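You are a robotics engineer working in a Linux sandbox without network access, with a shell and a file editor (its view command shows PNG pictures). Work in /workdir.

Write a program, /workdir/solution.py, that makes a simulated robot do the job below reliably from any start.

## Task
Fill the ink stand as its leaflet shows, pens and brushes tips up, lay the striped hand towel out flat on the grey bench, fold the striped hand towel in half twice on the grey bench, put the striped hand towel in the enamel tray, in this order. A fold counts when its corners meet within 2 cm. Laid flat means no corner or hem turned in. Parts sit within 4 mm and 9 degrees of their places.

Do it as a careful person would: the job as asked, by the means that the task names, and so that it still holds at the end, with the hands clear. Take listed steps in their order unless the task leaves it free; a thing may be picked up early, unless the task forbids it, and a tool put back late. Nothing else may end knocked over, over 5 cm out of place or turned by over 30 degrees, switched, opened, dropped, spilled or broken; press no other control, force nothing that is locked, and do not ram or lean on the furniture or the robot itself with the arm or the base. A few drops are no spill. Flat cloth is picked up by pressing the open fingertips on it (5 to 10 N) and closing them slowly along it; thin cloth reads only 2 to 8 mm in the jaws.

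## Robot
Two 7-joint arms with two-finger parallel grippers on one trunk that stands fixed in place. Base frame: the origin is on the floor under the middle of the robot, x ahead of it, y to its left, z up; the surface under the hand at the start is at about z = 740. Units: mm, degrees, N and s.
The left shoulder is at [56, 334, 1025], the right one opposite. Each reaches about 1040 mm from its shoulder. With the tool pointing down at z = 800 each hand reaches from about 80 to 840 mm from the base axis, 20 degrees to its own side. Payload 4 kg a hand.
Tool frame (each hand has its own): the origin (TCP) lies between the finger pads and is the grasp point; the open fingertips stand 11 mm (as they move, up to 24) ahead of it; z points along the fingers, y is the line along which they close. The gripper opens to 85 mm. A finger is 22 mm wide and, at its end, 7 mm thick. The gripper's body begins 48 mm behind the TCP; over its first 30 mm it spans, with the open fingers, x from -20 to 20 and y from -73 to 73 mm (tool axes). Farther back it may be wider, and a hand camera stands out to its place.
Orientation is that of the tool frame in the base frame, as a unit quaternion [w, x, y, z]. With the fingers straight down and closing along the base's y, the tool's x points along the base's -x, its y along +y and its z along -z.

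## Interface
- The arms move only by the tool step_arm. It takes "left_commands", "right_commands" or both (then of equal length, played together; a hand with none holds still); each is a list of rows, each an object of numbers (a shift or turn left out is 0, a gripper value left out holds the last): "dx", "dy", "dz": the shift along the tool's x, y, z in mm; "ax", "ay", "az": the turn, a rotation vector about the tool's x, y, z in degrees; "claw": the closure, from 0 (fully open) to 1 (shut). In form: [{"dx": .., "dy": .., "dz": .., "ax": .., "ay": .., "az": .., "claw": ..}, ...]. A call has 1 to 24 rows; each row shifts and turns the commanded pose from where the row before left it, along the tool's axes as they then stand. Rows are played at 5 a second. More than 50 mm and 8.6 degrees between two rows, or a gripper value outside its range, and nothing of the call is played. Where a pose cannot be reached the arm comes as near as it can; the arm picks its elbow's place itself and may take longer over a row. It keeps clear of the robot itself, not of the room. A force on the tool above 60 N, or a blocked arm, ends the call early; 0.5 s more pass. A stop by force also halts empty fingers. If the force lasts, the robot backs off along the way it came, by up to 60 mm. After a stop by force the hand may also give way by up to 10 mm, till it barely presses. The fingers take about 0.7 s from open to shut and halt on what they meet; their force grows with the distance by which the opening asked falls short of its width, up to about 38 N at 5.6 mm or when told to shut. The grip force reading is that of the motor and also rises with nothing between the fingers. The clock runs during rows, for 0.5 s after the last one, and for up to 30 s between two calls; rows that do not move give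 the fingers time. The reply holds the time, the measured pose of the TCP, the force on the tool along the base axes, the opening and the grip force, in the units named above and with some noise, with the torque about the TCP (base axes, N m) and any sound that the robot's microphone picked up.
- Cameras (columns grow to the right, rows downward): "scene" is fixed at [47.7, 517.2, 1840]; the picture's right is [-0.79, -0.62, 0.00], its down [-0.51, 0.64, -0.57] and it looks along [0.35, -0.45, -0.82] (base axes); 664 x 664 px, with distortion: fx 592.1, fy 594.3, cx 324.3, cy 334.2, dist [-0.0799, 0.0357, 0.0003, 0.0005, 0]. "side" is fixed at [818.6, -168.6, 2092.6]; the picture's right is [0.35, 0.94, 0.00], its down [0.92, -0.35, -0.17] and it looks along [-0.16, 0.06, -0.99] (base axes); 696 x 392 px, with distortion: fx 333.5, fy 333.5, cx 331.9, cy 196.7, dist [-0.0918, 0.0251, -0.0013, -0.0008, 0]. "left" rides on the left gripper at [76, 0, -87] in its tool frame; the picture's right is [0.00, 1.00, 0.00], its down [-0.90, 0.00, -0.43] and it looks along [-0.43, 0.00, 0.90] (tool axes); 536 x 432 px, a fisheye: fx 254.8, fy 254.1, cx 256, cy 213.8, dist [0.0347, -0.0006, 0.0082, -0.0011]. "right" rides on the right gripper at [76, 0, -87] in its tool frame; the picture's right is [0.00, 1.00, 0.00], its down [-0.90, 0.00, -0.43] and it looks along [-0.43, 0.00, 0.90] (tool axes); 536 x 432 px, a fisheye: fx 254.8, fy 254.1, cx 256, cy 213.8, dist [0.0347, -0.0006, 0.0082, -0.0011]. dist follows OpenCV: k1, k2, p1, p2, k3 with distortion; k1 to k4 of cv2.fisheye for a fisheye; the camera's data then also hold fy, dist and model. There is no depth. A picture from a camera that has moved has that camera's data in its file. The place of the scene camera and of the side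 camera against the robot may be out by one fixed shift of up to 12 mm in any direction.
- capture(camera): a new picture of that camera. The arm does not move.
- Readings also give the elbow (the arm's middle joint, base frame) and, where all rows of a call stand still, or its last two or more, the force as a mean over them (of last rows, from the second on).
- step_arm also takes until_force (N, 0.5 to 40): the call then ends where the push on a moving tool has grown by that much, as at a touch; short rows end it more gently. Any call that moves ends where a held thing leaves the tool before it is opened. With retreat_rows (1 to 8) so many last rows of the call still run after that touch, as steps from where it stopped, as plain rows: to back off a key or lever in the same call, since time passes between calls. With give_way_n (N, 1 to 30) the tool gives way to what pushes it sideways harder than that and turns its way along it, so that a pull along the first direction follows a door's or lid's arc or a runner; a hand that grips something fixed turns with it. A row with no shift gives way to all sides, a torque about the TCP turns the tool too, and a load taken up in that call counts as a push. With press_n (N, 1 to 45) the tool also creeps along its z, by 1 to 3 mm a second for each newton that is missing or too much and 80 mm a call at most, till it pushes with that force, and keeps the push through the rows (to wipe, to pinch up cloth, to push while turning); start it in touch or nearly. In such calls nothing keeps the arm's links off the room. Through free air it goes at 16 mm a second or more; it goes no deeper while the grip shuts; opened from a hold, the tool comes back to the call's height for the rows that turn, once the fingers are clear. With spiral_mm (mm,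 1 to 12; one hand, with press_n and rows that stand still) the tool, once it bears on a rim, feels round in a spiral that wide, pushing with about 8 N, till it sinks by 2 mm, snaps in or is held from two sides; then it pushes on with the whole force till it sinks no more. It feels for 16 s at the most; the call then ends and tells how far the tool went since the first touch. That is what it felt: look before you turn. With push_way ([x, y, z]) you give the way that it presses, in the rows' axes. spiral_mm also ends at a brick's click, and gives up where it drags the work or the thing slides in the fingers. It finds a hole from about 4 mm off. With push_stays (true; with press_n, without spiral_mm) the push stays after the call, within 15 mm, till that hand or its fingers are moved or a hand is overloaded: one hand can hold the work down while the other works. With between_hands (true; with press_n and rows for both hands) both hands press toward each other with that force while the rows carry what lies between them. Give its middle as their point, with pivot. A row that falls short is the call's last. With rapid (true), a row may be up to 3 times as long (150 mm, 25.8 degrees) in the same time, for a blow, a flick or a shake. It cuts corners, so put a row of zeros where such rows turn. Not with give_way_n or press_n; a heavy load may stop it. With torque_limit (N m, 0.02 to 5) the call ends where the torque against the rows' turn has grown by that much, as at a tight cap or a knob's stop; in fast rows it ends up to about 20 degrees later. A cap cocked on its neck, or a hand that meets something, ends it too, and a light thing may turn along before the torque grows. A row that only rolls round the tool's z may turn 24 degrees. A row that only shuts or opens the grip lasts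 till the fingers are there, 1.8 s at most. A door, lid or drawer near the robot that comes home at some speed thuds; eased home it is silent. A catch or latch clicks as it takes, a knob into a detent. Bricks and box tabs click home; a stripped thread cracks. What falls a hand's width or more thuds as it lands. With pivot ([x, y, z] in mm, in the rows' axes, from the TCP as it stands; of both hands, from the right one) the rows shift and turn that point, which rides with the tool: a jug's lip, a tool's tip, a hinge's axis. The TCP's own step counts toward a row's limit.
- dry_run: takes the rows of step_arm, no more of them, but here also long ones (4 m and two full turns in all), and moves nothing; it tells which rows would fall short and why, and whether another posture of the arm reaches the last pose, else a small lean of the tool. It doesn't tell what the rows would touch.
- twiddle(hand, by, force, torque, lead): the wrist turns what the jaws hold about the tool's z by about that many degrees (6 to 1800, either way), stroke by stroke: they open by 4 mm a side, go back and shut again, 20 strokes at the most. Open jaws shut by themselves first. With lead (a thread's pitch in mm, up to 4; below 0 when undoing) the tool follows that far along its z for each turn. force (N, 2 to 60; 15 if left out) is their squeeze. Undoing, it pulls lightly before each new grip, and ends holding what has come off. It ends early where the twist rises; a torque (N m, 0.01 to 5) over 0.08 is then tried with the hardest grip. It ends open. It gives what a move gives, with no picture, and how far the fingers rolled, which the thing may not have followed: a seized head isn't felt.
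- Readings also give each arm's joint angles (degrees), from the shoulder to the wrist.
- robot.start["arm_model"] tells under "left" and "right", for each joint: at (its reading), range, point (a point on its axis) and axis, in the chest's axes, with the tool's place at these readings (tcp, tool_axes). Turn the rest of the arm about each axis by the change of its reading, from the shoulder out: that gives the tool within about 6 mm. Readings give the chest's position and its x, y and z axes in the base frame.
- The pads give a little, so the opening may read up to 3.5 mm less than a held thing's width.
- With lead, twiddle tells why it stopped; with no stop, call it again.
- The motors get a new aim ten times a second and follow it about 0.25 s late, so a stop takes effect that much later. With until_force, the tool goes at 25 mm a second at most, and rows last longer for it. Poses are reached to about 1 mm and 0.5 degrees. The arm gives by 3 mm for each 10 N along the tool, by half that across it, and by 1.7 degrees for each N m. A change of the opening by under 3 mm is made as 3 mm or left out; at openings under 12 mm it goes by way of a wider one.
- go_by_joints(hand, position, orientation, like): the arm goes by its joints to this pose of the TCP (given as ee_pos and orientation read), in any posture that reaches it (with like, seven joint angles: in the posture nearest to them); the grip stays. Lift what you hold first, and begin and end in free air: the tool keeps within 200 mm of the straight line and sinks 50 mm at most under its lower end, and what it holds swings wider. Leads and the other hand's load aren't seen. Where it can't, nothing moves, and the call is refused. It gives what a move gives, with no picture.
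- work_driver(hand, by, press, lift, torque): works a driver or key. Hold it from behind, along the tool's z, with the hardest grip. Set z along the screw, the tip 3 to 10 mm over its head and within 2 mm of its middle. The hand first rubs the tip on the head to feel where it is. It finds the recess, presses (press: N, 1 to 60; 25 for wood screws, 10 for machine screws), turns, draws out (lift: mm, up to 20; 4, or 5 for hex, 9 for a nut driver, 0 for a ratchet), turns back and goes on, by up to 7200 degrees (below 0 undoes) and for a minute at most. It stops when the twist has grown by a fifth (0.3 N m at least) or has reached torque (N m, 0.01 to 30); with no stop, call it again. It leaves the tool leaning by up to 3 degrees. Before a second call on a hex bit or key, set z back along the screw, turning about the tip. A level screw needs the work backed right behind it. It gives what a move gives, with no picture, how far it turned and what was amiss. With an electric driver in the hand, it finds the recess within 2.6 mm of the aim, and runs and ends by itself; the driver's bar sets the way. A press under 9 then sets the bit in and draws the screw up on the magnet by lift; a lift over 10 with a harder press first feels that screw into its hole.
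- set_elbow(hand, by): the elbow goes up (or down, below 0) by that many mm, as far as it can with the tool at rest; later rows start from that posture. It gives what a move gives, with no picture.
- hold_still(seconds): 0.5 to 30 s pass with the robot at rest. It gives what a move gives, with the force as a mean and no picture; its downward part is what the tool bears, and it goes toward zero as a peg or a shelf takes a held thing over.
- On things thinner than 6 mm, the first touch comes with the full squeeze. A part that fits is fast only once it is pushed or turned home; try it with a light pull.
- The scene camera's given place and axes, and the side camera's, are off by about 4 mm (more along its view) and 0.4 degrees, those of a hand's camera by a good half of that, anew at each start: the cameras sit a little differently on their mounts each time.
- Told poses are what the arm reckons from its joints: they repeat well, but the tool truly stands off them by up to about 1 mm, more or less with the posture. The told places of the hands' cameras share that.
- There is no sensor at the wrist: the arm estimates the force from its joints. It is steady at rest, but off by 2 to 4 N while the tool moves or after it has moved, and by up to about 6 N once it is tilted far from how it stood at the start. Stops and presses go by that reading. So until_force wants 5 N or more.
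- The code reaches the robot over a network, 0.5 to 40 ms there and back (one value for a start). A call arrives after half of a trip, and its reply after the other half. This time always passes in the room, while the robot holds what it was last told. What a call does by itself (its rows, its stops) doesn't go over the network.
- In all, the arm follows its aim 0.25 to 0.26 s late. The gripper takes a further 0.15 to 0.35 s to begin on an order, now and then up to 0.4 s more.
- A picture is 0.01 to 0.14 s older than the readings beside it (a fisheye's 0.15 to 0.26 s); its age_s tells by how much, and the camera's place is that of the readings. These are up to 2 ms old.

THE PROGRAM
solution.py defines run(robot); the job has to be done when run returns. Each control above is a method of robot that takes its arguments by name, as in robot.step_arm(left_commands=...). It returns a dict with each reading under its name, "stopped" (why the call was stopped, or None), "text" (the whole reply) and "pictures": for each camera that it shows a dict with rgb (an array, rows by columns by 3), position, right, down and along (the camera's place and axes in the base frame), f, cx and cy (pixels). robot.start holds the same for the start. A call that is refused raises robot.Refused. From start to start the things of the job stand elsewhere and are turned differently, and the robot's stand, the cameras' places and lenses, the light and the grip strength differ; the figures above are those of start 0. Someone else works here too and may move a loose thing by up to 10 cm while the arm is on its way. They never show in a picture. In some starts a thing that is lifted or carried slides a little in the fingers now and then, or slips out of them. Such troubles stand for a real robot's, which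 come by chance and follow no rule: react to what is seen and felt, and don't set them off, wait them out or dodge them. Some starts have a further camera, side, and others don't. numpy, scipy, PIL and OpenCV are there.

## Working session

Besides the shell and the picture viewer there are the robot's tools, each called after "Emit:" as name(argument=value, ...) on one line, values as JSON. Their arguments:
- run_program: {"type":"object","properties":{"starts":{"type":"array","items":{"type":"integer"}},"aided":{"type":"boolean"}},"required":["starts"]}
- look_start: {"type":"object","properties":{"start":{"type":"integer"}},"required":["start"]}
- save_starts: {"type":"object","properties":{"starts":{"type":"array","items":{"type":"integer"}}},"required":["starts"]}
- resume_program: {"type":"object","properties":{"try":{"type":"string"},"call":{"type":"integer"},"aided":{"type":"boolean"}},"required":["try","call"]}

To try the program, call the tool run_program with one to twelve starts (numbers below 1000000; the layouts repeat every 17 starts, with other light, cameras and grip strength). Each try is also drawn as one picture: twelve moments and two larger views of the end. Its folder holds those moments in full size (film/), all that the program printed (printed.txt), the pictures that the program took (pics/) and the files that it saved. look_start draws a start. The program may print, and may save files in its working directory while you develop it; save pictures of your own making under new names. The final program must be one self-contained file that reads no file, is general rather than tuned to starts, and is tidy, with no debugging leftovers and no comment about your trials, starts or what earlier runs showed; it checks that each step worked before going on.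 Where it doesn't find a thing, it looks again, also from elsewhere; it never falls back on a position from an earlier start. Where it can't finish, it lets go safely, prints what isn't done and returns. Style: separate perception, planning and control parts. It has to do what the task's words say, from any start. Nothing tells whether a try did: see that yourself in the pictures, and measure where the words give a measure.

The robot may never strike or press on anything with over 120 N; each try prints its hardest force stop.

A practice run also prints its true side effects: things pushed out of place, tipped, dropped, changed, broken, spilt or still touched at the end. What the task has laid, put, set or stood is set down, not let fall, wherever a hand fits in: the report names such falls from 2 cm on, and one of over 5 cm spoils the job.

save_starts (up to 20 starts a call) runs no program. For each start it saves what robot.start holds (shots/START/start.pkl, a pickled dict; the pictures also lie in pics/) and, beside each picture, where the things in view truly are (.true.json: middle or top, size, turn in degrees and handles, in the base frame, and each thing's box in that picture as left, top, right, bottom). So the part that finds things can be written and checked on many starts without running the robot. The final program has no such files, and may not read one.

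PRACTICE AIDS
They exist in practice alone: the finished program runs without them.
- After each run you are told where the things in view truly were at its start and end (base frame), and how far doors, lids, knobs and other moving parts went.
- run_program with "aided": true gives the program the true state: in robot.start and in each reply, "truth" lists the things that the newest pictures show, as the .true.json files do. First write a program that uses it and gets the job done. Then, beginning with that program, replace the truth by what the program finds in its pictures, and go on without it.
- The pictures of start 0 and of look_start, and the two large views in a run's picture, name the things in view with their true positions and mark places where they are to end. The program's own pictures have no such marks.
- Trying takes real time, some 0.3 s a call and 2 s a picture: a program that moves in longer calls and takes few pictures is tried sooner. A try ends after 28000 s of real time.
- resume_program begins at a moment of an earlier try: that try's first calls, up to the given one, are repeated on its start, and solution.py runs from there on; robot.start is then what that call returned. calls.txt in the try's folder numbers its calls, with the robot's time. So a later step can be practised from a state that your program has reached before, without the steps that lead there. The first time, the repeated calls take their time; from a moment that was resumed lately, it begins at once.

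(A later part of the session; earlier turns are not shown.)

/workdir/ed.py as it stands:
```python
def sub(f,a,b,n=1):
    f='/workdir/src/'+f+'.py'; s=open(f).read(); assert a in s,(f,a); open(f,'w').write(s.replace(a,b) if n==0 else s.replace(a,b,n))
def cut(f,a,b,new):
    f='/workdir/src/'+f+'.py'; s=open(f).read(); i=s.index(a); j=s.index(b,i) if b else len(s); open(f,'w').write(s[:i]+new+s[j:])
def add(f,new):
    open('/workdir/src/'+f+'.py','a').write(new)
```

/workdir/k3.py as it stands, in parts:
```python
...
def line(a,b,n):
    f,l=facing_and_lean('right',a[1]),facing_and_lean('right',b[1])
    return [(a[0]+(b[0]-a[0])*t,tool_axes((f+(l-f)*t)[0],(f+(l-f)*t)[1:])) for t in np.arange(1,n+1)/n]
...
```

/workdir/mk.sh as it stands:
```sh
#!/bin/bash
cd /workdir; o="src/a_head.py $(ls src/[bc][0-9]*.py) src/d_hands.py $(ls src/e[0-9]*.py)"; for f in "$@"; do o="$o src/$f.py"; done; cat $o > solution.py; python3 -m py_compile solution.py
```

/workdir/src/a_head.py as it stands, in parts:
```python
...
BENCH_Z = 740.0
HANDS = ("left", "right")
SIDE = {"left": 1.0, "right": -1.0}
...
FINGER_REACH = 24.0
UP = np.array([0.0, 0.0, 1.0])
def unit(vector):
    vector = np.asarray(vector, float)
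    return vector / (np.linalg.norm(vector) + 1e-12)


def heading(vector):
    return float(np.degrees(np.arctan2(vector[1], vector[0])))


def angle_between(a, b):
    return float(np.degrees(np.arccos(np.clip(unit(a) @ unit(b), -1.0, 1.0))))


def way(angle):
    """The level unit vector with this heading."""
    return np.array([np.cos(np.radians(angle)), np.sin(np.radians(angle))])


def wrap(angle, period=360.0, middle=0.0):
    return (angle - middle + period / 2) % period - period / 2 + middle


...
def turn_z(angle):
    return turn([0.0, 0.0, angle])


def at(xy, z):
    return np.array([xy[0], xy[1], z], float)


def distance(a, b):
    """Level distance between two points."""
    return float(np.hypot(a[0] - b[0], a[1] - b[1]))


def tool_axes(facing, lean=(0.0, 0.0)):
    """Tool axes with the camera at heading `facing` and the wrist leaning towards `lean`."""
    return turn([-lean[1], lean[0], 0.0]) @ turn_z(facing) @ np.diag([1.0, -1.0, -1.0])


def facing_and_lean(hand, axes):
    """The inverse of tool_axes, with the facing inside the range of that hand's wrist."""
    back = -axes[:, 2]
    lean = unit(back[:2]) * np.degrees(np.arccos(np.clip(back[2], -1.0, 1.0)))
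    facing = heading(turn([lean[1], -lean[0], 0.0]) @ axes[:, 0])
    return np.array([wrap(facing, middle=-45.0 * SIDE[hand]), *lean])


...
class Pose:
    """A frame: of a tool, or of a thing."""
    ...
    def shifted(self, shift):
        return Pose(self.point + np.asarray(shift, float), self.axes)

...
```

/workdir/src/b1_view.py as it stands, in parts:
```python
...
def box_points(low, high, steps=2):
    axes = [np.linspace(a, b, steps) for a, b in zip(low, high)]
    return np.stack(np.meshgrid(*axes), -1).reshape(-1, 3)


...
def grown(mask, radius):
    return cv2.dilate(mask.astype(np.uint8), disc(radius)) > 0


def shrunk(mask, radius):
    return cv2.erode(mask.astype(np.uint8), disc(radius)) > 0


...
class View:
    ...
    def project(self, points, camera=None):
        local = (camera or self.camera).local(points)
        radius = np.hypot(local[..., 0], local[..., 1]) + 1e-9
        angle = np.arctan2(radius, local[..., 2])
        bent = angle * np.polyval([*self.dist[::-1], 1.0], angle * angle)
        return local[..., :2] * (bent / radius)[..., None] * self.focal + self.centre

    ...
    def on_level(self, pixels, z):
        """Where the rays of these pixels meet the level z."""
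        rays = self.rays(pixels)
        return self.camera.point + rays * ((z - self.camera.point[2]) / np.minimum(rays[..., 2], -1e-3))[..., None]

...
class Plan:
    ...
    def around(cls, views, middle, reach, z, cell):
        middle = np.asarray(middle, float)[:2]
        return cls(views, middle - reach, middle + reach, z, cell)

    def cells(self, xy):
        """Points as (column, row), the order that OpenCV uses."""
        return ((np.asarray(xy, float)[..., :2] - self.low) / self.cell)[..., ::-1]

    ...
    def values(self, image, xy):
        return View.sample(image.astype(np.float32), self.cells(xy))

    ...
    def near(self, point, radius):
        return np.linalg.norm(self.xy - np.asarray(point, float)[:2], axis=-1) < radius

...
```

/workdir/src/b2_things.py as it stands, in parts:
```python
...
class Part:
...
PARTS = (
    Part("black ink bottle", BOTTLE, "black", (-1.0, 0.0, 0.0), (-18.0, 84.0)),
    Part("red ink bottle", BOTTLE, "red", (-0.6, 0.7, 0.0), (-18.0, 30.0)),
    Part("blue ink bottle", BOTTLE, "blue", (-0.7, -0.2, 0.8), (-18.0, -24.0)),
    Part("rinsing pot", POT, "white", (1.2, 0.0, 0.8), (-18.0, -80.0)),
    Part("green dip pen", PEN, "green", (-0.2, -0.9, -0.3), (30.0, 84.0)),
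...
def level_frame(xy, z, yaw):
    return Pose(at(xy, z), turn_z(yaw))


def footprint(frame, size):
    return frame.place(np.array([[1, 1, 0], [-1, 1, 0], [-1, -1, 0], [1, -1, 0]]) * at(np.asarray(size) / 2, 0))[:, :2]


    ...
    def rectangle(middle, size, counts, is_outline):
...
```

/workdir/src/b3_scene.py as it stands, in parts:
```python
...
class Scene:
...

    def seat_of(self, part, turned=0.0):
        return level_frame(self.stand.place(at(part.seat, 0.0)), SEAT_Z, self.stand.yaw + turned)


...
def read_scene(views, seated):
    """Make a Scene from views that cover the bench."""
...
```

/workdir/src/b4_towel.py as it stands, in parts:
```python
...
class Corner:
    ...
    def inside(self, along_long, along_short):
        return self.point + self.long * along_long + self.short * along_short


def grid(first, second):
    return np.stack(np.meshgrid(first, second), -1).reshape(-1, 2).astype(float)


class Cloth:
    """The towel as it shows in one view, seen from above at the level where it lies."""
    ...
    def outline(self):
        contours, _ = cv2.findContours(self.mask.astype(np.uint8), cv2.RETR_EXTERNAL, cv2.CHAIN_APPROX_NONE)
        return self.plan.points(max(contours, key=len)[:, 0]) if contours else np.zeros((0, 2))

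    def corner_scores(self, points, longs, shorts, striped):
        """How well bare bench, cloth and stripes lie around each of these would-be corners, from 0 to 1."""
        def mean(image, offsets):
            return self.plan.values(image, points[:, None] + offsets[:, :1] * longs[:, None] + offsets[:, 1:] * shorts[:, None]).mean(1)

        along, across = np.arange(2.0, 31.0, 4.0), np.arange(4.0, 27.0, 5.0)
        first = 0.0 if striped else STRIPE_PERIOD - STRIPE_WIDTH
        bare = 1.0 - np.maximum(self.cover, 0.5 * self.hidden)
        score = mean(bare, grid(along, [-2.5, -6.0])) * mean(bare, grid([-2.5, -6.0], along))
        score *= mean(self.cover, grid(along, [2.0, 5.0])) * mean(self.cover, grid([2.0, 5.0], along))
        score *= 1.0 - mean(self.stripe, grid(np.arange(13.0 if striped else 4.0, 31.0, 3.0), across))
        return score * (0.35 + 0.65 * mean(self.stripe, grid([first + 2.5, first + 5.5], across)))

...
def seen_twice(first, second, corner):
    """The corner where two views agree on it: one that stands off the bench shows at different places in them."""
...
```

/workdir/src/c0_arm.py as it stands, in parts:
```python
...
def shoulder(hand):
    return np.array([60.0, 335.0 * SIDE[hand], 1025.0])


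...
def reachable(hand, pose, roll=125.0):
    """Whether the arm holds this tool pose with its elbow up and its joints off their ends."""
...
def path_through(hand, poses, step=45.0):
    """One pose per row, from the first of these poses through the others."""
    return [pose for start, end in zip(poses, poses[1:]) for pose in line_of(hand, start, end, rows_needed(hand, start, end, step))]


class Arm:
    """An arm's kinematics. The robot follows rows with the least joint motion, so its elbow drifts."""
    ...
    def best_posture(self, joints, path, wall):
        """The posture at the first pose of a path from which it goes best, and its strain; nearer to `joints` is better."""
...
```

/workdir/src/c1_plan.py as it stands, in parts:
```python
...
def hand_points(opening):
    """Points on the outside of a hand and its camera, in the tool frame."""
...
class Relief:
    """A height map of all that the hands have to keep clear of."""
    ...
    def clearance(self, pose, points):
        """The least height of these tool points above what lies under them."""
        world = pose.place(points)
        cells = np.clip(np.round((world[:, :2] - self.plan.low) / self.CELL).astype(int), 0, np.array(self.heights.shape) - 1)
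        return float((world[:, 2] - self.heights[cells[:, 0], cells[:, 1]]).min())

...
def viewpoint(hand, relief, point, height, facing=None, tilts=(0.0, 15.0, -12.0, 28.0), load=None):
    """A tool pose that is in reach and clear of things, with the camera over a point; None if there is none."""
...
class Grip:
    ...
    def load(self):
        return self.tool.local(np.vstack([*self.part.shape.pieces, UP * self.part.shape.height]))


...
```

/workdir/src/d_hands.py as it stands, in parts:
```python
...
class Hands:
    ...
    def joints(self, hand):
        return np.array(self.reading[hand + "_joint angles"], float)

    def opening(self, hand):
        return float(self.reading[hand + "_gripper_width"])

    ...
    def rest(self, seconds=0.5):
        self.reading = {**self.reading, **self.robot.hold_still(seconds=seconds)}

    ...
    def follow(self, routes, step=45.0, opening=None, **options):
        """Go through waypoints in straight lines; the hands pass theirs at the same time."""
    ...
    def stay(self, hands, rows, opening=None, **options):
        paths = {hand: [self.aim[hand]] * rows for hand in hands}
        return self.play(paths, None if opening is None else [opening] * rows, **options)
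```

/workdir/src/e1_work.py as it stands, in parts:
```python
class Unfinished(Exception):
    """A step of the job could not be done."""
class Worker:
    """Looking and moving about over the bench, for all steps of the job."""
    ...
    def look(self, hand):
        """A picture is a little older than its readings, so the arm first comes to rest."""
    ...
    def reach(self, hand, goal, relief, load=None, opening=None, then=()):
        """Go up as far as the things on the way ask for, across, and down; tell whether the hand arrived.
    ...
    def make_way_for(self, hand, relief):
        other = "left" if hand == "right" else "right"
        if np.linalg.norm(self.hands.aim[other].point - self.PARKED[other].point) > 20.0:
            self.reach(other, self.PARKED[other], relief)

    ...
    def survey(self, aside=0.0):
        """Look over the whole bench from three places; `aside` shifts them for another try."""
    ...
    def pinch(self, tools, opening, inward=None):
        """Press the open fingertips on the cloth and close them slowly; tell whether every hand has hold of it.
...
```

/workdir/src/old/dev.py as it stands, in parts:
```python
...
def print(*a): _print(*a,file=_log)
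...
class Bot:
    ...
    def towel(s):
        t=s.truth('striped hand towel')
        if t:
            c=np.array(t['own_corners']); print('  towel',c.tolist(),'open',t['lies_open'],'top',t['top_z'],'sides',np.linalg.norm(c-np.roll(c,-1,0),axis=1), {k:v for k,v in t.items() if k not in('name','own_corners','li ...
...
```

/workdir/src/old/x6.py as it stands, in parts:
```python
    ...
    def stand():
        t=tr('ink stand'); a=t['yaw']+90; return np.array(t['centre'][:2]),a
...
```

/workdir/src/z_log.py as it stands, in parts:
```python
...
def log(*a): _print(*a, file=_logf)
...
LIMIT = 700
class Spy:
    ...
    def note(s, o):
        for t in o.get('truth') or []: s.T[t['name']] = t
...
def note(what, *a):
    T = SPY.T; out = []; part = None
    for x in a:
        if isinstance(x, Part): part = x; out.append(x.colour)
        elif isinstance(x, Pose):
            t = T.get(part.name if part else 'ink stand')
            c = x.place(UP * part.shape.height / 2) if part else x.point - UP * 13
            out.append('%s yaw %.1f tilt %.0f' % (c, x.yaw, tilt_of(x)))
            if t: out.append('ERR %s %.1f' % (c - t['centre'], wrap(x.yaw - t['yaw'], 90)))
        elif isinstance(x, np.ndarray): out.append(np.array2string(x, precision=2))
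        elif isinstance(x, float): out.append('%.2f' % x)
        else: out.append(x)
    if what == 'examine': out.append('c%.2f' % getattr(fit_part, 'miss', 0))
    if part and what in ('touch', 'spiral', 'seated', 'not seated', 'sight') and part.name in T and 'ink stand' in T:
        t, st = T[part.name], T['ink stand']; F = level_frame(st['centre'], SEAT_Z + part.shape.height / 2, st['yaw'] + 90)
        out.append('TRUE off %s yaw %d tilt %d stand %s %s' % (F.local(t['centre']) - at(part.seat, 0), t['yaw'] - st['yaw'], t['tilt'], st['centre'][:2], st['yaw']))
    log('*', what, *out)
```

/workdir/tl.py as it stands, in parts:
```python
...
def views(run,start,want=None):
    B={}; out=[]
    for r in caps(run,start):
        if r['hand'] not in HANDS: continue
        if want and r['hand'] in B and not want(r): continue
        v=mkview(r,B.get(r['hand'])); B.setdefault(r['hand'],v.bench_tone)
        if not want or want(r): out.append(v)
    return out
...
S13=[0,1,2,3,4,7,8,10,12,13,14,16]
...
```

View /workdir/v/a.png

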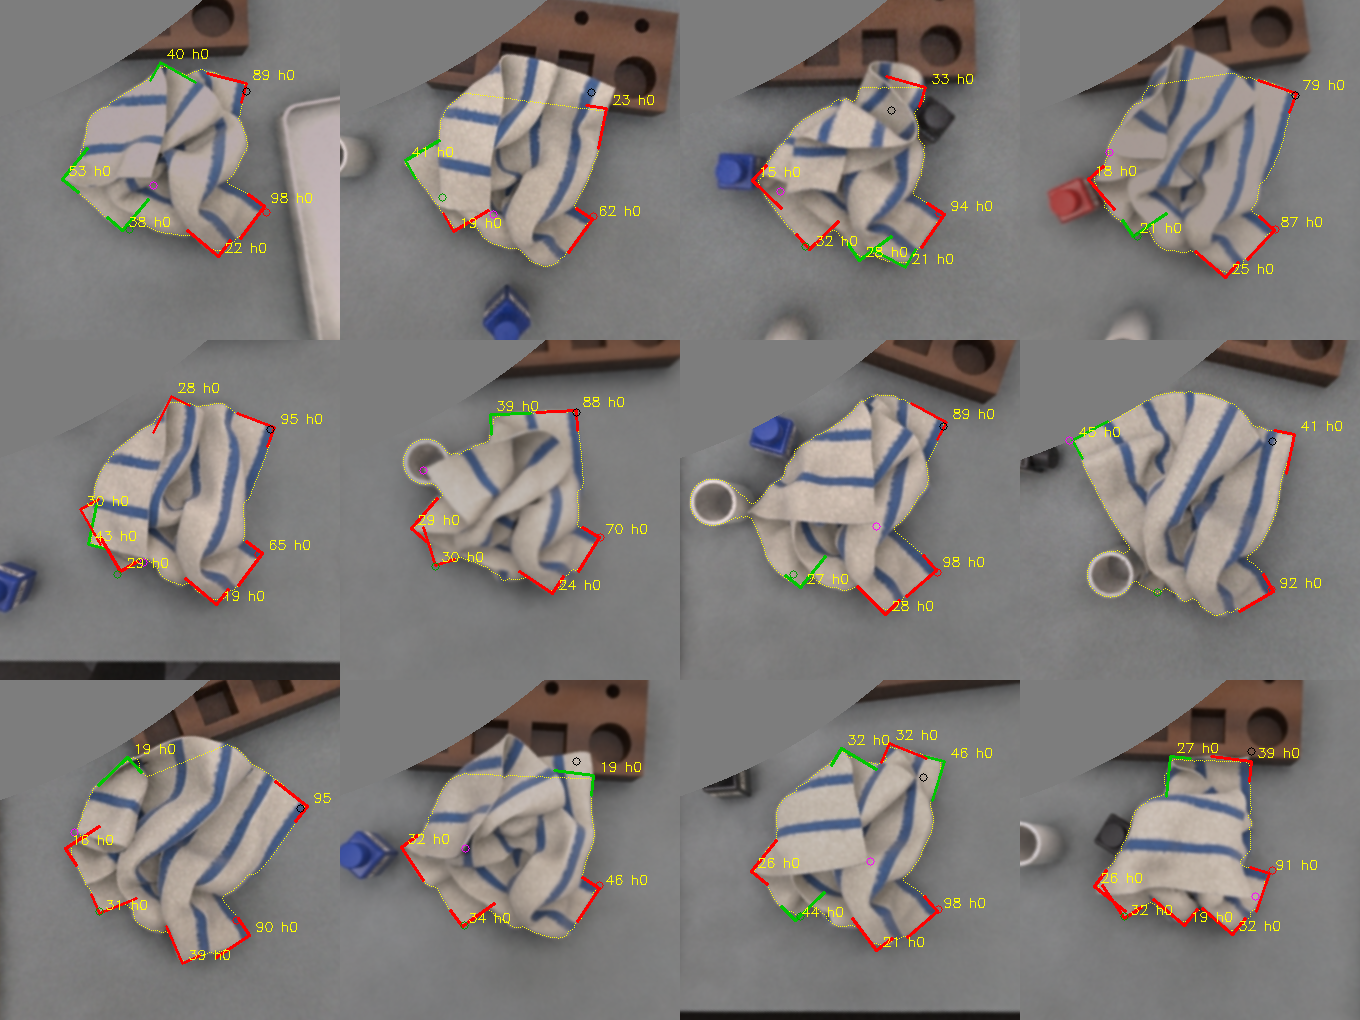

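```bash
cd /workdir && cat > src/c2_towel.py <<'E'

# --------------------------------------------------------------------------------------
# Planning: the towel
# --------------------------------------------------------------------------------------

HEM_OPENING, HEM_DEPTH, HEM_OFFSET = 34.0, 25.0, 13.0
LONG_SPAN = TOWEL_LENGTH - 2 * HEM_OFFSET


def tip_pose(point, facing, lean=(0.0, 0.0)):
    """The tool pose that has the closed fingertips at a point."""
    axes = tool_axes(facing, lean)
    return Pose(np.asarray(point, float) - axes[:, 2] * FINGER_REACH, axes)


def tip_of(pose):
    return pose.place(UP * FINGER_REACH)


def flat_place(relief, scene):
    """The frame of the open towel on the bench, x along its stripes, with the most room for it and the fingers."""
    shares = np.linspace(-0.5, 0.5, 15)
    sides = [(grid([-0.5], shares), 9.0), (grid([0.5], shares), 30.0), (grid(shares, [-0.5, 0.5]), 14.0)]
    rim = np.vstack([points for points, _ in sides]) * [TOWEL_WIDTH, TOWEL_LENGTH]
    wanted = np.concatenate([np.full(len(points), room) for points, room in sides])
    middles = grid(scene.front + TOWEL_WIDTH / 2 + np.arange(4.0, 90.0, 3.0), scene.stand.point[1] + np.arange(-150.0, 200.0, 4.0))
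    best = None
    for yaw in np.arange(-16.0, 16.1, 2.0):
        spare = relief.plan.values(relief.room, middles[:, None] + rim @ turn_z(yaw)[:2, :2].T) - wanted
        scores = -np.log(np.exp(-spare / 6.0).sum(1)) * 6.0 - 0.15 * abs(yaw)
        if best is None or scores.max() > best[0]:
            best = scores.max(), level_frame(middles[scores.argmax()], BENCH_Z, yaw)
    return best[1]


@dataclass
class Hold:
    """A pinch on the towel: where the tool presses, and how it shifts while the jaws close."""
    hand: str
    tool: Pose
    opening: float
    shift: np.ndarray
    camera_inward: bool = True
    corner: Corner = None

    def pose(self, place, x, y, height, lean=(0.0, 0.0)):
        """The tool over a point of `place`, turned so that the held hem points to the other hand's side; y is outward."""
        side = SIDE[self.hand]
        facing = place.yaw - 90.0 * side * (1.0 if self.camera_inward else -1.0)
        return tip_pose(place.place([x, y * side, height]), facing, place.axes[:2, :2] @ [lean[0], lean[1] * side])


def pinch_pose(hand, point, facing, opening, relief, scene):
    """A tool with both open fingertips on the bench's level, leaning only about the line of its jaws; None if there is none."""
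    for tilt in (0.0, 7.0, -7.0, 14.0, -14.0, 21.0, -21.0):
        lowest = way(facing) * tilt
        tool = tip_pose(at(point - unit(lowest) * 11.0 * min(1.0, abs(tilt) / 14.0), BENCH_Z + 5.0 + 11.0 * np.sin(np.radians(abs(tilt)))), facing, -lowest)
        fingers = tool.place(box_points((-4, -opening / 2 - 5, FINGER_REACH), (4, opening / 2 + 5, FINGER_REACH)))
        if reachable(hand, tool, 130.0) and fingers[:, 0].min() > scene.front and relief.clearance(tool, hand_points(opening + 2.0)) > 2.0:
            return tool
    return None


def corner_holds(hand, corner, relief, scene):
    """Across the long hem: the inner finger stays on the cloth while the outer one sweeps the hem up against it."""
    point, holds = corner.inside(HEM_OFFSET, HEM_DEPTH - HEM_OPENING / 2), []
    for inward in (True, False):
        tool = pinch_pose(hand, point, heading(corner.long * (1.0 if inward else -1.0)), HEM_OPENING, relief, scene)
        if tool is not None:
            holds.append(Hold(hand, tool, HEM_OPENING, corner.short * HEM_OPENING / 2, inward, corner))
    return holds


def plain_holds(hand, point, relief, scene, opening=40.0):
    """From above on whatever lies there, with the jaws turned any way."""
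    pointing = heading(at(point, 0.0) - shoulder(hand))
    tools = [pinch_pose(hand, point, pointing + turned, opening, relief, scene) for turned in (0.0, 45.0, -45.0, 90.0, -90.0)]
    return [Hold(hand, tool, opening, np.zeros(2)) for tool in tools if tool is not None][:1]


def hands_apart(first, second):
    """The least distance between two hands at these tool poses."""
    points = hand_points(HEM_OPENING)
    return float(np.linalg.norm(first.place(points)[:, None] - second.place(points), axis=-1).min())


def draw_route(hold, place):
    """Up till the towel hangs free, then down towards the hand's own side, so that it trails out on the bench."""
    start = place.local(tip_of(hold.tool))
    return [hold.pose(place, 0.4 * start[0], 0.5 * start[1] * SIDE[hold.hand], 230.0, (0.0, 10.0)),
            hold.pose(place, -5.0, -190.0, 455.0, (0.0, 30.0)),
            hold.pose(place, -5.0, -170.0, 400.0, (0.0, 30.0)),
            hold.pose(place, 10.0, 255.0, 62.0, (0.0, 10.0))]


def hang_pose(hold, place, span):
    return hold.pose(place, -20.0, span / 2, 285.0, (12.0, 0.0))


def lay_route(hold, place, span, end, height, lean):
    """From over the bench's front edge to the far side: the lower hem is drawn over the edge and stays taut."""
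    return [hold.pose(place, -TOWEL_WIDTH / 2 - 40.0, span / 2, 255.0, (22.0, 0.0)),
            hold.pose(place, -TOWEL_WIDTH / 2 - 30.0, span / 2, 212.0, (22.0, 0.0)),
            hold.pose(place, end - 45.0, span / 2, height + 22.0, (max(lean, 8.0), 0.0)),
            hold.pose(place, end, span / 2, height, (lean, 0.0))]


def steepest_lean(routes_for, leans, relief, opening):
    """The first lean whose routes are in reach and keep the hands off the things around."""
    body = hand_points(opening)
    body = body[body[:, 2] < 0.0]
    for lean in leans:
        if all(reachable(hand, pose, 135.0) and relief.clearance(pose, body) > 6.0 for hand, route in routes_for(lean).items() for pose in route):
            return lean
    return leans[-1]
E
cat > src/e3_towel.py <<'E'

class TowelWork:
    """Looking at the towel and taking hold of it, for the three steps that handle it."""

    def __init__(self, worker):
        self.worker, self.hands = worker, worker.hands
        self.solid = Relief(self.scene, towel=False)
        self.place = flat_place(self.solid, self.scene)
        self.holds = {}

    @property
    def scene(self):
        return self.worker.scene

    def inspect(self, hand, middle=None):
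        """The towel and its free corners, from two looks."""
        middle, cloths = self.place.point[:2] if middle is None else middle, []
        if not self.holds:
            self.worker.make_way_for(hand, Relief(self.scene))
        for aside in (70.0, -20.0):
            pose = viewpoint(hand, self.solid, middle + [0.0, aside * SIDE[hand]], 345.0, 0.0, tilts=(8.0, 20.0))
            if pose is not None:
                self.worker.reach(hand, pose, Relief(self.scene), opening=85.0)
                cloths.append(Cloth(self.worker.look(hand), self.scene, middle))
        corners = []
        for first, second in zip(cloths, cloths[::-1]):
            corners += [seen_twice(first, second, corner) for corner in first.corners()] if first is not second else first.corners()
        corners.sort(key=lambda corner: -corner.score)
        corners = [corner for index, corner in enumerate(corners) if all(distance(corner.point, other.point) > 15.0 for other in corners[:index])]
        self.scene.towel_seen(cloths[-1])
        note("inspect", hand, cloths[-1], corners)
        return cloths[-1], corners

    def easiest(self, holds, route_for):
        """Of several holds for one hand, the one that strains the arm least on the route to come."""
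        def strain(hold):
            path = path_through(hold.hand, [hold.tool, hold.tool, *route_for(hold)])
            return max(-2.0, self.hands.arms[hold.hand].best_posture(self.hands.joints(hold.hand), path, self.solid.wall)[1])

        return min(holds, key=strain) if len(holds) > 1 else holds[0]

    def holding(self, hand):
        return hand in self.holds and 0.5 < self.hands.opening(hand) < 30.0

    def take(self, holds, route_for):
        """Pinch the towel with one hand or both; tell whether all have hold."""
        hands, relief = self.hands, Relief(self.scene)
        if len(holds) == 1 and not self.holds:
            self.worker.make_way_for(holds[0].hand, relief)
        for hold in sorted(holds, key=lambda hold: hold.hand != "right"):
            above = hold.tool.shifted(UP * (35.0 if hold.corner else 75.0))
            if not self.worker.reach(hold.hand, above, relief, opening=hold.opening, then=[hold.tool, *route_for(hold)]):
                return False
        self.worker.pinch({hold.hand: hold.tool for hold in holds}, holds[0].opening, {hold.hand: hold.shift for hold in holds})
        self.holds.update({hold.hand: hold for hold in holds})
        note("took", {hold.hand: (hands.opening(hold.hand), hold.camera_inward) for hold in holds})
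        return all(self.holding(hold.hand) for hold in holds)

    def carry(self, route_for, step=25.0):
        """Take every holding hand along its route; tell whether they all got there with the towel."""
        stopped = self.hands.follow({hand: route_for(hold) for hand, hold in self.holds.items()}, step=step)
        return stopped is None and all(map(self.holding, self.holds))

    def let_go(self, *hands):
        if hands:
            self.hands.stay(hands, 2, opening=26.0)
            self.hands.follow({hand: [self.hands.aim[hand].shifted(UP * 60.0 - self.hands.aim[hand].axes[:, 2] * 30.0)] for hand in hands}, step=25.0)
        for hand in hands:
            del self.holds[hand]

    def give_up_holds(self):
        """Whatever still hangs from the hands is laid on the bench before they open."""
        self.let_go(*[hand for hand in self.holds if not self.holding(hand)])
        hands = self.hands
        if any(tip_of(hands.aim[hand])[2] > BENCH_Z + 30.0 for hand in self.holds):
            if len(self.holds) == 1:
                self.worker.make_way_for(next(iter(self.holds)), Relief(self.scene))
            span = min(LONG_SPAN, distance(*(hands.aim[hand].point for hand in HANDS)) - 20.0) if len(self.holds) == 2 else 300.0
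            self.carry(lambda hold: [hold.pose(self.place, 40.0, span / 2, 18.0, (10.0, 0.0))])
        self.let_go(*self.holds)


class Spreader:
    """The second step: find the two corners of a long hem, let the towel hang from them and lay it out."""

    def __init__(self, work):
        self.work, self.hands, self.place = work, work.hands, work.place

    def run(self):
        work = self.work
        middle = work.scene.towel_middle()
        for _ in range(ROUNDS):
            cloth, corners = work.inspect("right", middle)
            middle = None
            flat = flat_frame(cloth, corners)
            if flat is not None and not AGAIN:
                return flat
            corners = [corner for corner in corners if corner.score > 0.55 and corner.height < 14.0]
            pair = self.long_pair(corners)
            if pair is None:
                self.work_from_one_corner(cloth, corners)
            elif work.take(pair, self.spread_route):
                self.stretch_and_lay()
            work.give_up_holds()
        raise Unfinished("the towel is not laid out flat")

    def spread_route(self, hold):
        return [hang_pose(hold, self.place, LONG_SPAN), *lay_route(hold, self.place, LONG_SPAN, 100.0, 5.0, 10.0)]

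    def long_pair(self, corners):
        """Holds for both hands on two corners whose long hems point at each other."""
        work, pairs = self.work, []
        for left in corners:
            for right in corners:
                across = left.point - right.point
                skew = max(angle_between(right.long, across), angle_between(left.long, -across))
                if left.striped != right.striped and 160.0 < np.linalg.norm(across) < TOWEL_LENGTH + 12.0 and across[1] > 0.5 * abs(across[0]) and skew < 60.0:
                    pairs.append((0.01 * skew - left.score - right.score, left, right))
        for _, left, right in sorted(pairs, key=lambda pair: pair[0]):
            holds = [corner_holds(hand, corner, work.solid, work.scene) for hand, corner in zip(HANDS, (left, right))]
            if all(holds):
                pair = [work.easiest(choices, self.spread_route) for choices in holds]
                if hands_apart(pair[0].tool, pair[1].tool) > 35.0:
                    return pair
        return None

    def work_from_one_corner(self, cloth, corners):
        """The right hand keeps one corner while the left tries others. Drawn out, the towel ends in a corner;
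        stretched between those two and laid down, it shows the other two."""
        work = self.work

        def route(hold):
            return draw_route(hold, self.place) + self.spread_route(hold)

        choices = [corner_holds("right", corner, work.solid, work.scene) for corner in corners]
        choices += [plain_holds("right", point, work.solid, work.scene) for point in cloth.tips()]
        anchor = next((work.easiest(holds, route) for holds in choices if holds), None)
        if anchor is None or not work.take([anchor], route) or not work.carry(lambda hold: draw_route(hold, self.place), 30.0):
            return
        note("drawn")
        if anchor.corner is None or self.hands.opening("right") > 4.5:
            return
        for _ in range(3):
            second = self.second_hold(anchor, *work.inspect("left"))
            if second is None or not work.take([second], self.spread_route) or not self.stretch_and_lay():
                return

    def second_hold(self, anchor, cloth, corners):
        """A hold for the left hand on the other corner of the held hem, or else on the far end of the towel."""
        work, held = self.work, self.hands.aim["right"]
        others = [corner for corner in corners if corner.striped != anchor.corner.striped and corner.score > 0.5 and corner.height < 14.0]
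        choices = [corner_holds("left", corner, work.solid, work.scene) for corner in sorted(others, key=lambda corner: distance(corner.point, held.point))]
        choices += [plain_holds("left", point, work.solid, work.scene) for point in sorted(cloth.tips(), key=lambda point: -distance(point, held.point))[:2]]
        choices = [[hold for hold in holds if hands_apart(hold.tool, held) > 35.0 and distance(hold.tool.point, held.point) > 170.0] for holds in choices]
        return next((work.easiest(holds, self.spread_route) for holds in choices if holds), None)

    def stretch_and_lay(self):
        """Stretch what the hands hold and lay it down. Unless it was a long hem, the right hand keeps its hold and True is returned."""
        work, hands, place = self.work, self.hands, self.place
        span = np.clip(distance(hands.aim["left"].point, hands.aim["right"].point) - 25.0, 235.0, 370.0)
        if not work.carry(lambda hold: [hang_pose(hold, place, span)]):
            return False
        hands.rest()
        hands.follow({hand: [hang_pose(hold, place, 430.0)] for hand, hold in work.holds.items()}, step=5.0, until_force=6.0)
        span = distance(tip_of(hands.pose("left")), tip_of(hands.pose("right"))) - 5.0
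        note("stretched", span)
        if not all(map(work.holding, HANDS)):
            return False
        if abs(span - LONG_SPAN) < 22.0:
            self.lay_out(span)
            return False
        if not work.carry(lambda hold: [hang_pose(hold, place, span), *lay_route(hold, place, span, 95.0, 36.0, 5.0)]):
            return False
        work.let_go("left")
        return True

    def lay_out(self, span):
        work, hands, place = self.work, self.hands, self.place
        far = TOWEL_WIDTH / 2
        variant = next(VARIANTS)

        def route(hold, lean):
            return lay_route(hold, place, span, far - HEM_DEPTH + 0.2 * lean, 5.0 + 0.15 * lean, lean)

        def go(x, y, height, lean, **options):
            hands.follow({hand: [hold.pose(place, x, span / 2 + y, height, (lean, 0.0))] for hand, hold in work.holds.items()}, **options)

        lean = 0.0 if variant == 0 else steepest_lean(lambda lean: {hand: route(hold, lean)[-2:] for hand, hold in work.holds.items()}, (45.0, 35.0, 25.0, 15.0), work.solid, 18.0)
        if not work.carry(lambda hold: [hang_pose(hold, place, span), *route(hold, lean)]):
            return
        note("laid", variant, lean)
        if variant == 0:
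            go(far - HEM_DEPTH + 10.0, 0.0, 3.5, 0.0, opening=24.0, step=4.0)
            note("opened")
            go(far + 8.0, 6.0, 3.0, 0.0, step=6.0)
            note("swept")
            go(far + 8.0, 6.0, 60.0, 0.0, step=20.0)
        else:
            hands.stay(HANDS, 2, opening=14.0)
            note("opened")
            go(far + 8.0, 4.0, 14.0 + 0.15 * lean, 0.7 * lean, step=8.0)
            go(far + 8.0, 4.0, 60.0, 0.0, step=20.0)
            note("left")
            go(far - 60.0, -12.0, 60.0, 0.0, opening=0.0)
            go(far - 60.0, -12.0, 4.0, 0.0, step=20.0)
            go(far + 8.0, 8.0, 3.0, 0.0, step=10.0)
            note("swept")
            go(far + 8.0, 8.0, 60.0, 0.0, step=20.0)
        note("released")
        work.holds.clear()
E
python3 - <<'E'
from ed import *
sub('b3_scene','''    def seat_of(self''','''    def towel_middle(self):
        return None if self.towel is None else self.plan.xy[self.towel].mean(0)

    def towel_seen(self, cloth):
        """Where the towel lay before, the bench is bare now."""
        if self.towel is not None:
            self.bare |= grown(self.towel, 8) & self.bench
        mask = cloth.plan.values(cloth.mask, self.plan.xy) > 0.5
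        self.towel = mask if mask.any() else None

    def seat_of(self''')
sub('b4_towel','''    def corner_scores(''','''    def tips(self):
        """Points a little inside the ends that stick out farthest, and last the middle."""
        core = self.plan.xy[shrunk(self.mask, 13)]
        if len(core) == 0:
            return []
        middle, tips = core.mean(0), []
        ends = [core[np.argmax(core @ way(angle))] for angle in range(0, 360, 15)]
        for end in sorted(ends, key=lambda end: -distance(end, middle)):
            if all(distance(end, tip) > 50.0 for tip in tips):
                tips.append(end)
        return tips + [core[np.linalg.norm(core - middle, axis=1).argmin()]]

    def corner_scores(''')
add('b4_towel','''

def flat_frame(cloth, corners):
    """The frame of the towel (x along its stripes) if all four corners lie out and nothing is turned in; else None."""
    corners = [corner for corner in corners if corner.score > 0.55 and corner.height < 12.0][:4]
    if len(corners) < 4 or cloth.area < 0.96 * TOWEL_LENGTH * TOWEL_WIDTH:
        return None
    points = np.array([corner.point for corner in corners])
    middle, angle, _, _ = cloth.plan.rectangle(cloth.mask)
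    frame = level_frame(points.mean(0), BENCH_Z, wrap(angle - 90.0, 180.0))
    local = frame.local(np.c_[points, np.zeros(4)])[:, :2]
    return frame if np.abs(np.abs(local) - [TOWEL_WIDTH / 2, TOWEL_LENGTH / 2]).max() < 8.0 else None
''')
sub('z_log','''    T = SPY.T; out = []; part = None
''','''    T = SPY.T; out = []; part = None
    if sys_caller() in ('TowelWork', 'Spreader', 'Folder'): return towel_note(what, *a)
''')
add('z_log','''
def sys_caller(): return type(_sys._getframe(2).f_locals.get('self')).__name__
def towel_note(what, *a):
    t = SPY.T.get('striped hand towel', {}); c = np.array(t.get('own_corners', np.zeros((4, 3))), float); out = []
    for x in a:
        if isinstance(x, Cloth):
            out.append('area %.2f' % (x.area / TOWEL_LENGTH / TOWEL_WIDTH)); cl = x
        elif isinstance(x, list) and x and isinstance(x[0], Corner):
            for k in x[:5]:
                d = np.linalg.norm(c[:, :2] - k.point, axis=1); i = d.argmin()
                if k.score > 0.4: out.append('%s%.2f h%.0f %s' % ('S' if k.striped else 'C', k.score, k.height, 'c%d:%.0f' % (i, d[i]) if d[i] < 25 else 'FALSE'))
        elif isinstance(x, Pose): out.append('%s %.1f' % (x.point[:2], x.yaw))
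        elif isinstance(x, float): out.append('%.1f' % x)
        else: out.append(x)
    if what == 'inspect':
        im = draw_cloth(cl, a[2], c); cv2.imwrite('i%03d.jpg' % SPY.n, im[..., ::-1])
    if what == 'took':
        for h in a[0]:
            d = np.linalg.norm(c - tip_of(SPY.worker.hands.pose(h)), axis=1); out.append('%s->c%d:%.0f' % (h[0], d.argmin(), d.min()))
    log('*', '#%d t%.0f' % (SPY.n, SPY.last['t']), what, *out, '| open', t.get('lies_open'), 'top %.0f' % (t.get('top_z', 0) - 740), 'z', (c[:, 2] - 740).astype(int), 'sides', np.linalg.norm(c - np.roll(c, -1, 0), axis=1).astype(int))
def draw_cloth(C, corners, truth):
    t = C.plan.tones; g = t[..., 0] - (t[..., 1] + t[..., 2]) / 3
    im = np.ascontiguousarray(np.uint8(np.clip(np.exp(np.stack([g + t[..., 1], g, g + t[..., 2]], -1)) * 125, 0, 255))); P = C.plan; q = lambda p: tuple(int(round(a)) for a in P.cells(p))
    for p in C.outline()[::3]: im[q(p)[1], q(p)[0]] = (255, 255, 0)
    corners = [c for c in corners if c.score > 0.4]
    for c in corners:
        col = (255, 0, 0) if c.striped else (0, 200, 0)
        cv2.line(im, q(c.point), q(c.point + c.long * 40), col, 1); cv2.line(im, q(c.point), q(c.point + c.short * 20), col, 1)
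    for i, p in enumerate(truth): cv2.circle(im, q(C.view.on_level(C.view.project(np.array(p)), P.z)), 5, [(255, 0, 0), (0, 160, 0), (255, 0, 255), (0, 0, 0)][i], 2)
    im = np.ascontiguousarray(im[::-1, ::-1]); H, W = im.shape[:2]
    for c in corners: u, v = q(c.point); cv2.putText(im, '%d h%d' % (c.score * 100, c.height), (W - u + 5, H - v - 5), 0, 0.55, (255, 255, 0), 1)
    im = np.ascontiguousarray(im[40:-40, 60:-60]); cv2.putText(im, '%d #%d' % (START, SPY.n), (5, 20), 0, 0.7, (255, 255, 255), 2)
    return im
''')
E
cat > src/y4.py <<'E'
import itertools
ROUNDS=4; AGAIN=True; LIMIT=260
VARIANTS=itertools.cycle([(START//17)%2,1-(START//17)%2])
def run(robot):
    global SPY
    SPY=robot=Spy(robot); W=robot.worker=Worker(robot)
    try:
        W.survey(); W.scene.seated=set(PARTS); keep={p:s for p,s in W.scene.spots.items()}
        work=TowelWork(W); log('* place',work.place.point,work.place.yaw,W.scene.front)
        Spreader(work).run(); log('* DONE')
    except Unfinished as e: log('* UNFINISHED',e)
    except TimeoutError: log('* LIMIT')
    except Exception:
        import traceback; log('* CRASH', traceback.format_exc())
E
./mk.sh z_log y4
cat > t2.py <<'E'
from tl import *
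import time
for s in S13:
    A=views(13,s,lambda r:'towel' in r['tag'] or r['n']<12); V=A[-1]
    sc=read_scene(A[:3],set()); sc.seated=set(PARTS); 
    for p in PARTS:
        if sc.spots.get(p): sc.bare|=sc.plan.near(sc.spots[p][0],60)&sc.bench
    sc.spots={}
    R=Relief(sc,towel=False)
    if sc.stand is None: print(s,'no stand'); continue
    pl=flat_place(R,sc); st=pickle.load(open('shots/%d/start.pkl'%s,'rb')); arms={h:Arm(st,h) for h in HANDS}
    C=Cloth(V,sc,sc.towel_middle()); K=[k for k in C.corners() if k.score>.55]
    out=[]; t=time.time()
    for k in K:
        for h in corner_holds('right',k,R,sc):
            route=draw_route(h,pl)+[hang_pose(h,pl,330),*lay_route(h,pl,330,100,5,10)]
            path=path_through('right',[h.tool,h.tool,*route]); out.append((h.camera_inward,round(facing_and_lean('right',h.tool.axes)[0]),round(arms['right'].best_posture(np.zeros(7),path,R.wall)[1])))
    hs={h:Hold(h,None,34,None) for h in HANDS}
    lean=steepest_lean(lambda l:{h:lay_route(hs[h],pl,331,100,10,l)[-2:] for h in HANDS},(45,35,25,15),R,18)
    print(s,pl.point[:2]-[sc.front,sc.stand.point[1]],pl.yaw,R.plan.values(R.room,footprint(pl,(246,357))),out,'%.1fs'%(time.time()-t),lean)
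E
python3 t2.py
```

```text
0 [148.  58.] 2.0 [26.12 22.88 35.25 26.79] [(True, 144, -7), (False, -36, -4), (True, 76, -5), (False, -104, -3)] 0.9s 15
1 [145.  18.] -2.0 [42.5  32.25 19.88 70.55] [(True, 144, -5), (False, -36, -5)] 0.5s 35
2 [154.   2.] 2.0 [29.   22.71 40.04 26.25] [(True, 144, -5), (False, -36, -3)] 0.5s 45
3 [148.   2.] 2.0 [36.62 20.75 30.03 38.5 ] [(True, 137, -5), (False, -43, -3), (True, 72, -5), (False, -108, -6)] 0.9s 45
4 [154.  18.] -2.0 [32.38 24.76 28.88 65.64] [(True, 71, -6), (False, -109, -5), (True, 143, -5), (False, -37, -2)] 1.0s 35
7 [148.  14.] 0.0 [43.38 29.   29.   47.62] [(True, 95, -5), (False, -85, -5), (True, 149, -5), (False, -31, -4)] 1.0s 35
8 [148.  -6.] 0.0 [41.75 29.   29.   37.25] [(True, 129, -7), (False, -51, -4), (True, 62, -5), (False, -118, -4)] 0.9s 25
10 [142.  14.] 0.0 [43.5  23.   23.   48.38] [(True, 121, -2), (False, -59, 1)] 0.5s 35
12 [142.  22.] 0.0 [31.25 21.   21.   61.63] [(True, 52, -5), (False, -128, 1), (True, 122, -6), (False, -58, -4)] 1.0s 35
13 [163.  -2.] 2.0 [28.62 35.88 48.25 40.74] [] 0.0s 35
14 [145.  18.] 2.0 [36.5  19.88 26.86 41.29] [(True, 130, -4), (False, -50, -1)] 0.5s 45
16 [172.  10.] -2.0 [25.   15.36 22.88 22.32] [(True, 161, -6), (False, -19, -3)] 0.5s 35
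```

```bash
cd /workdir && python3 - <<'E'
from ed import *
sub('c2_towel','''        lowest = way(facing) * tilt
        tool = tip_pose(at(point - unit(lowest) * 11.0 * min(1.0, abs(tilt) / 14.0), BENCH_Z + 5.0 + 11.0 * np.sin(np.radians(abs(tilt)))), facing, -lowest)
''','''        tool = tip_pose(at(point - way(facing) * 0.3 * tilt, BENCH_Z + 5.0 + 0.2 * abs(tilt)), facing, way(facing) * tilt)
''')
E
./mk.sh z_log y4
```

```text
(no output)
```

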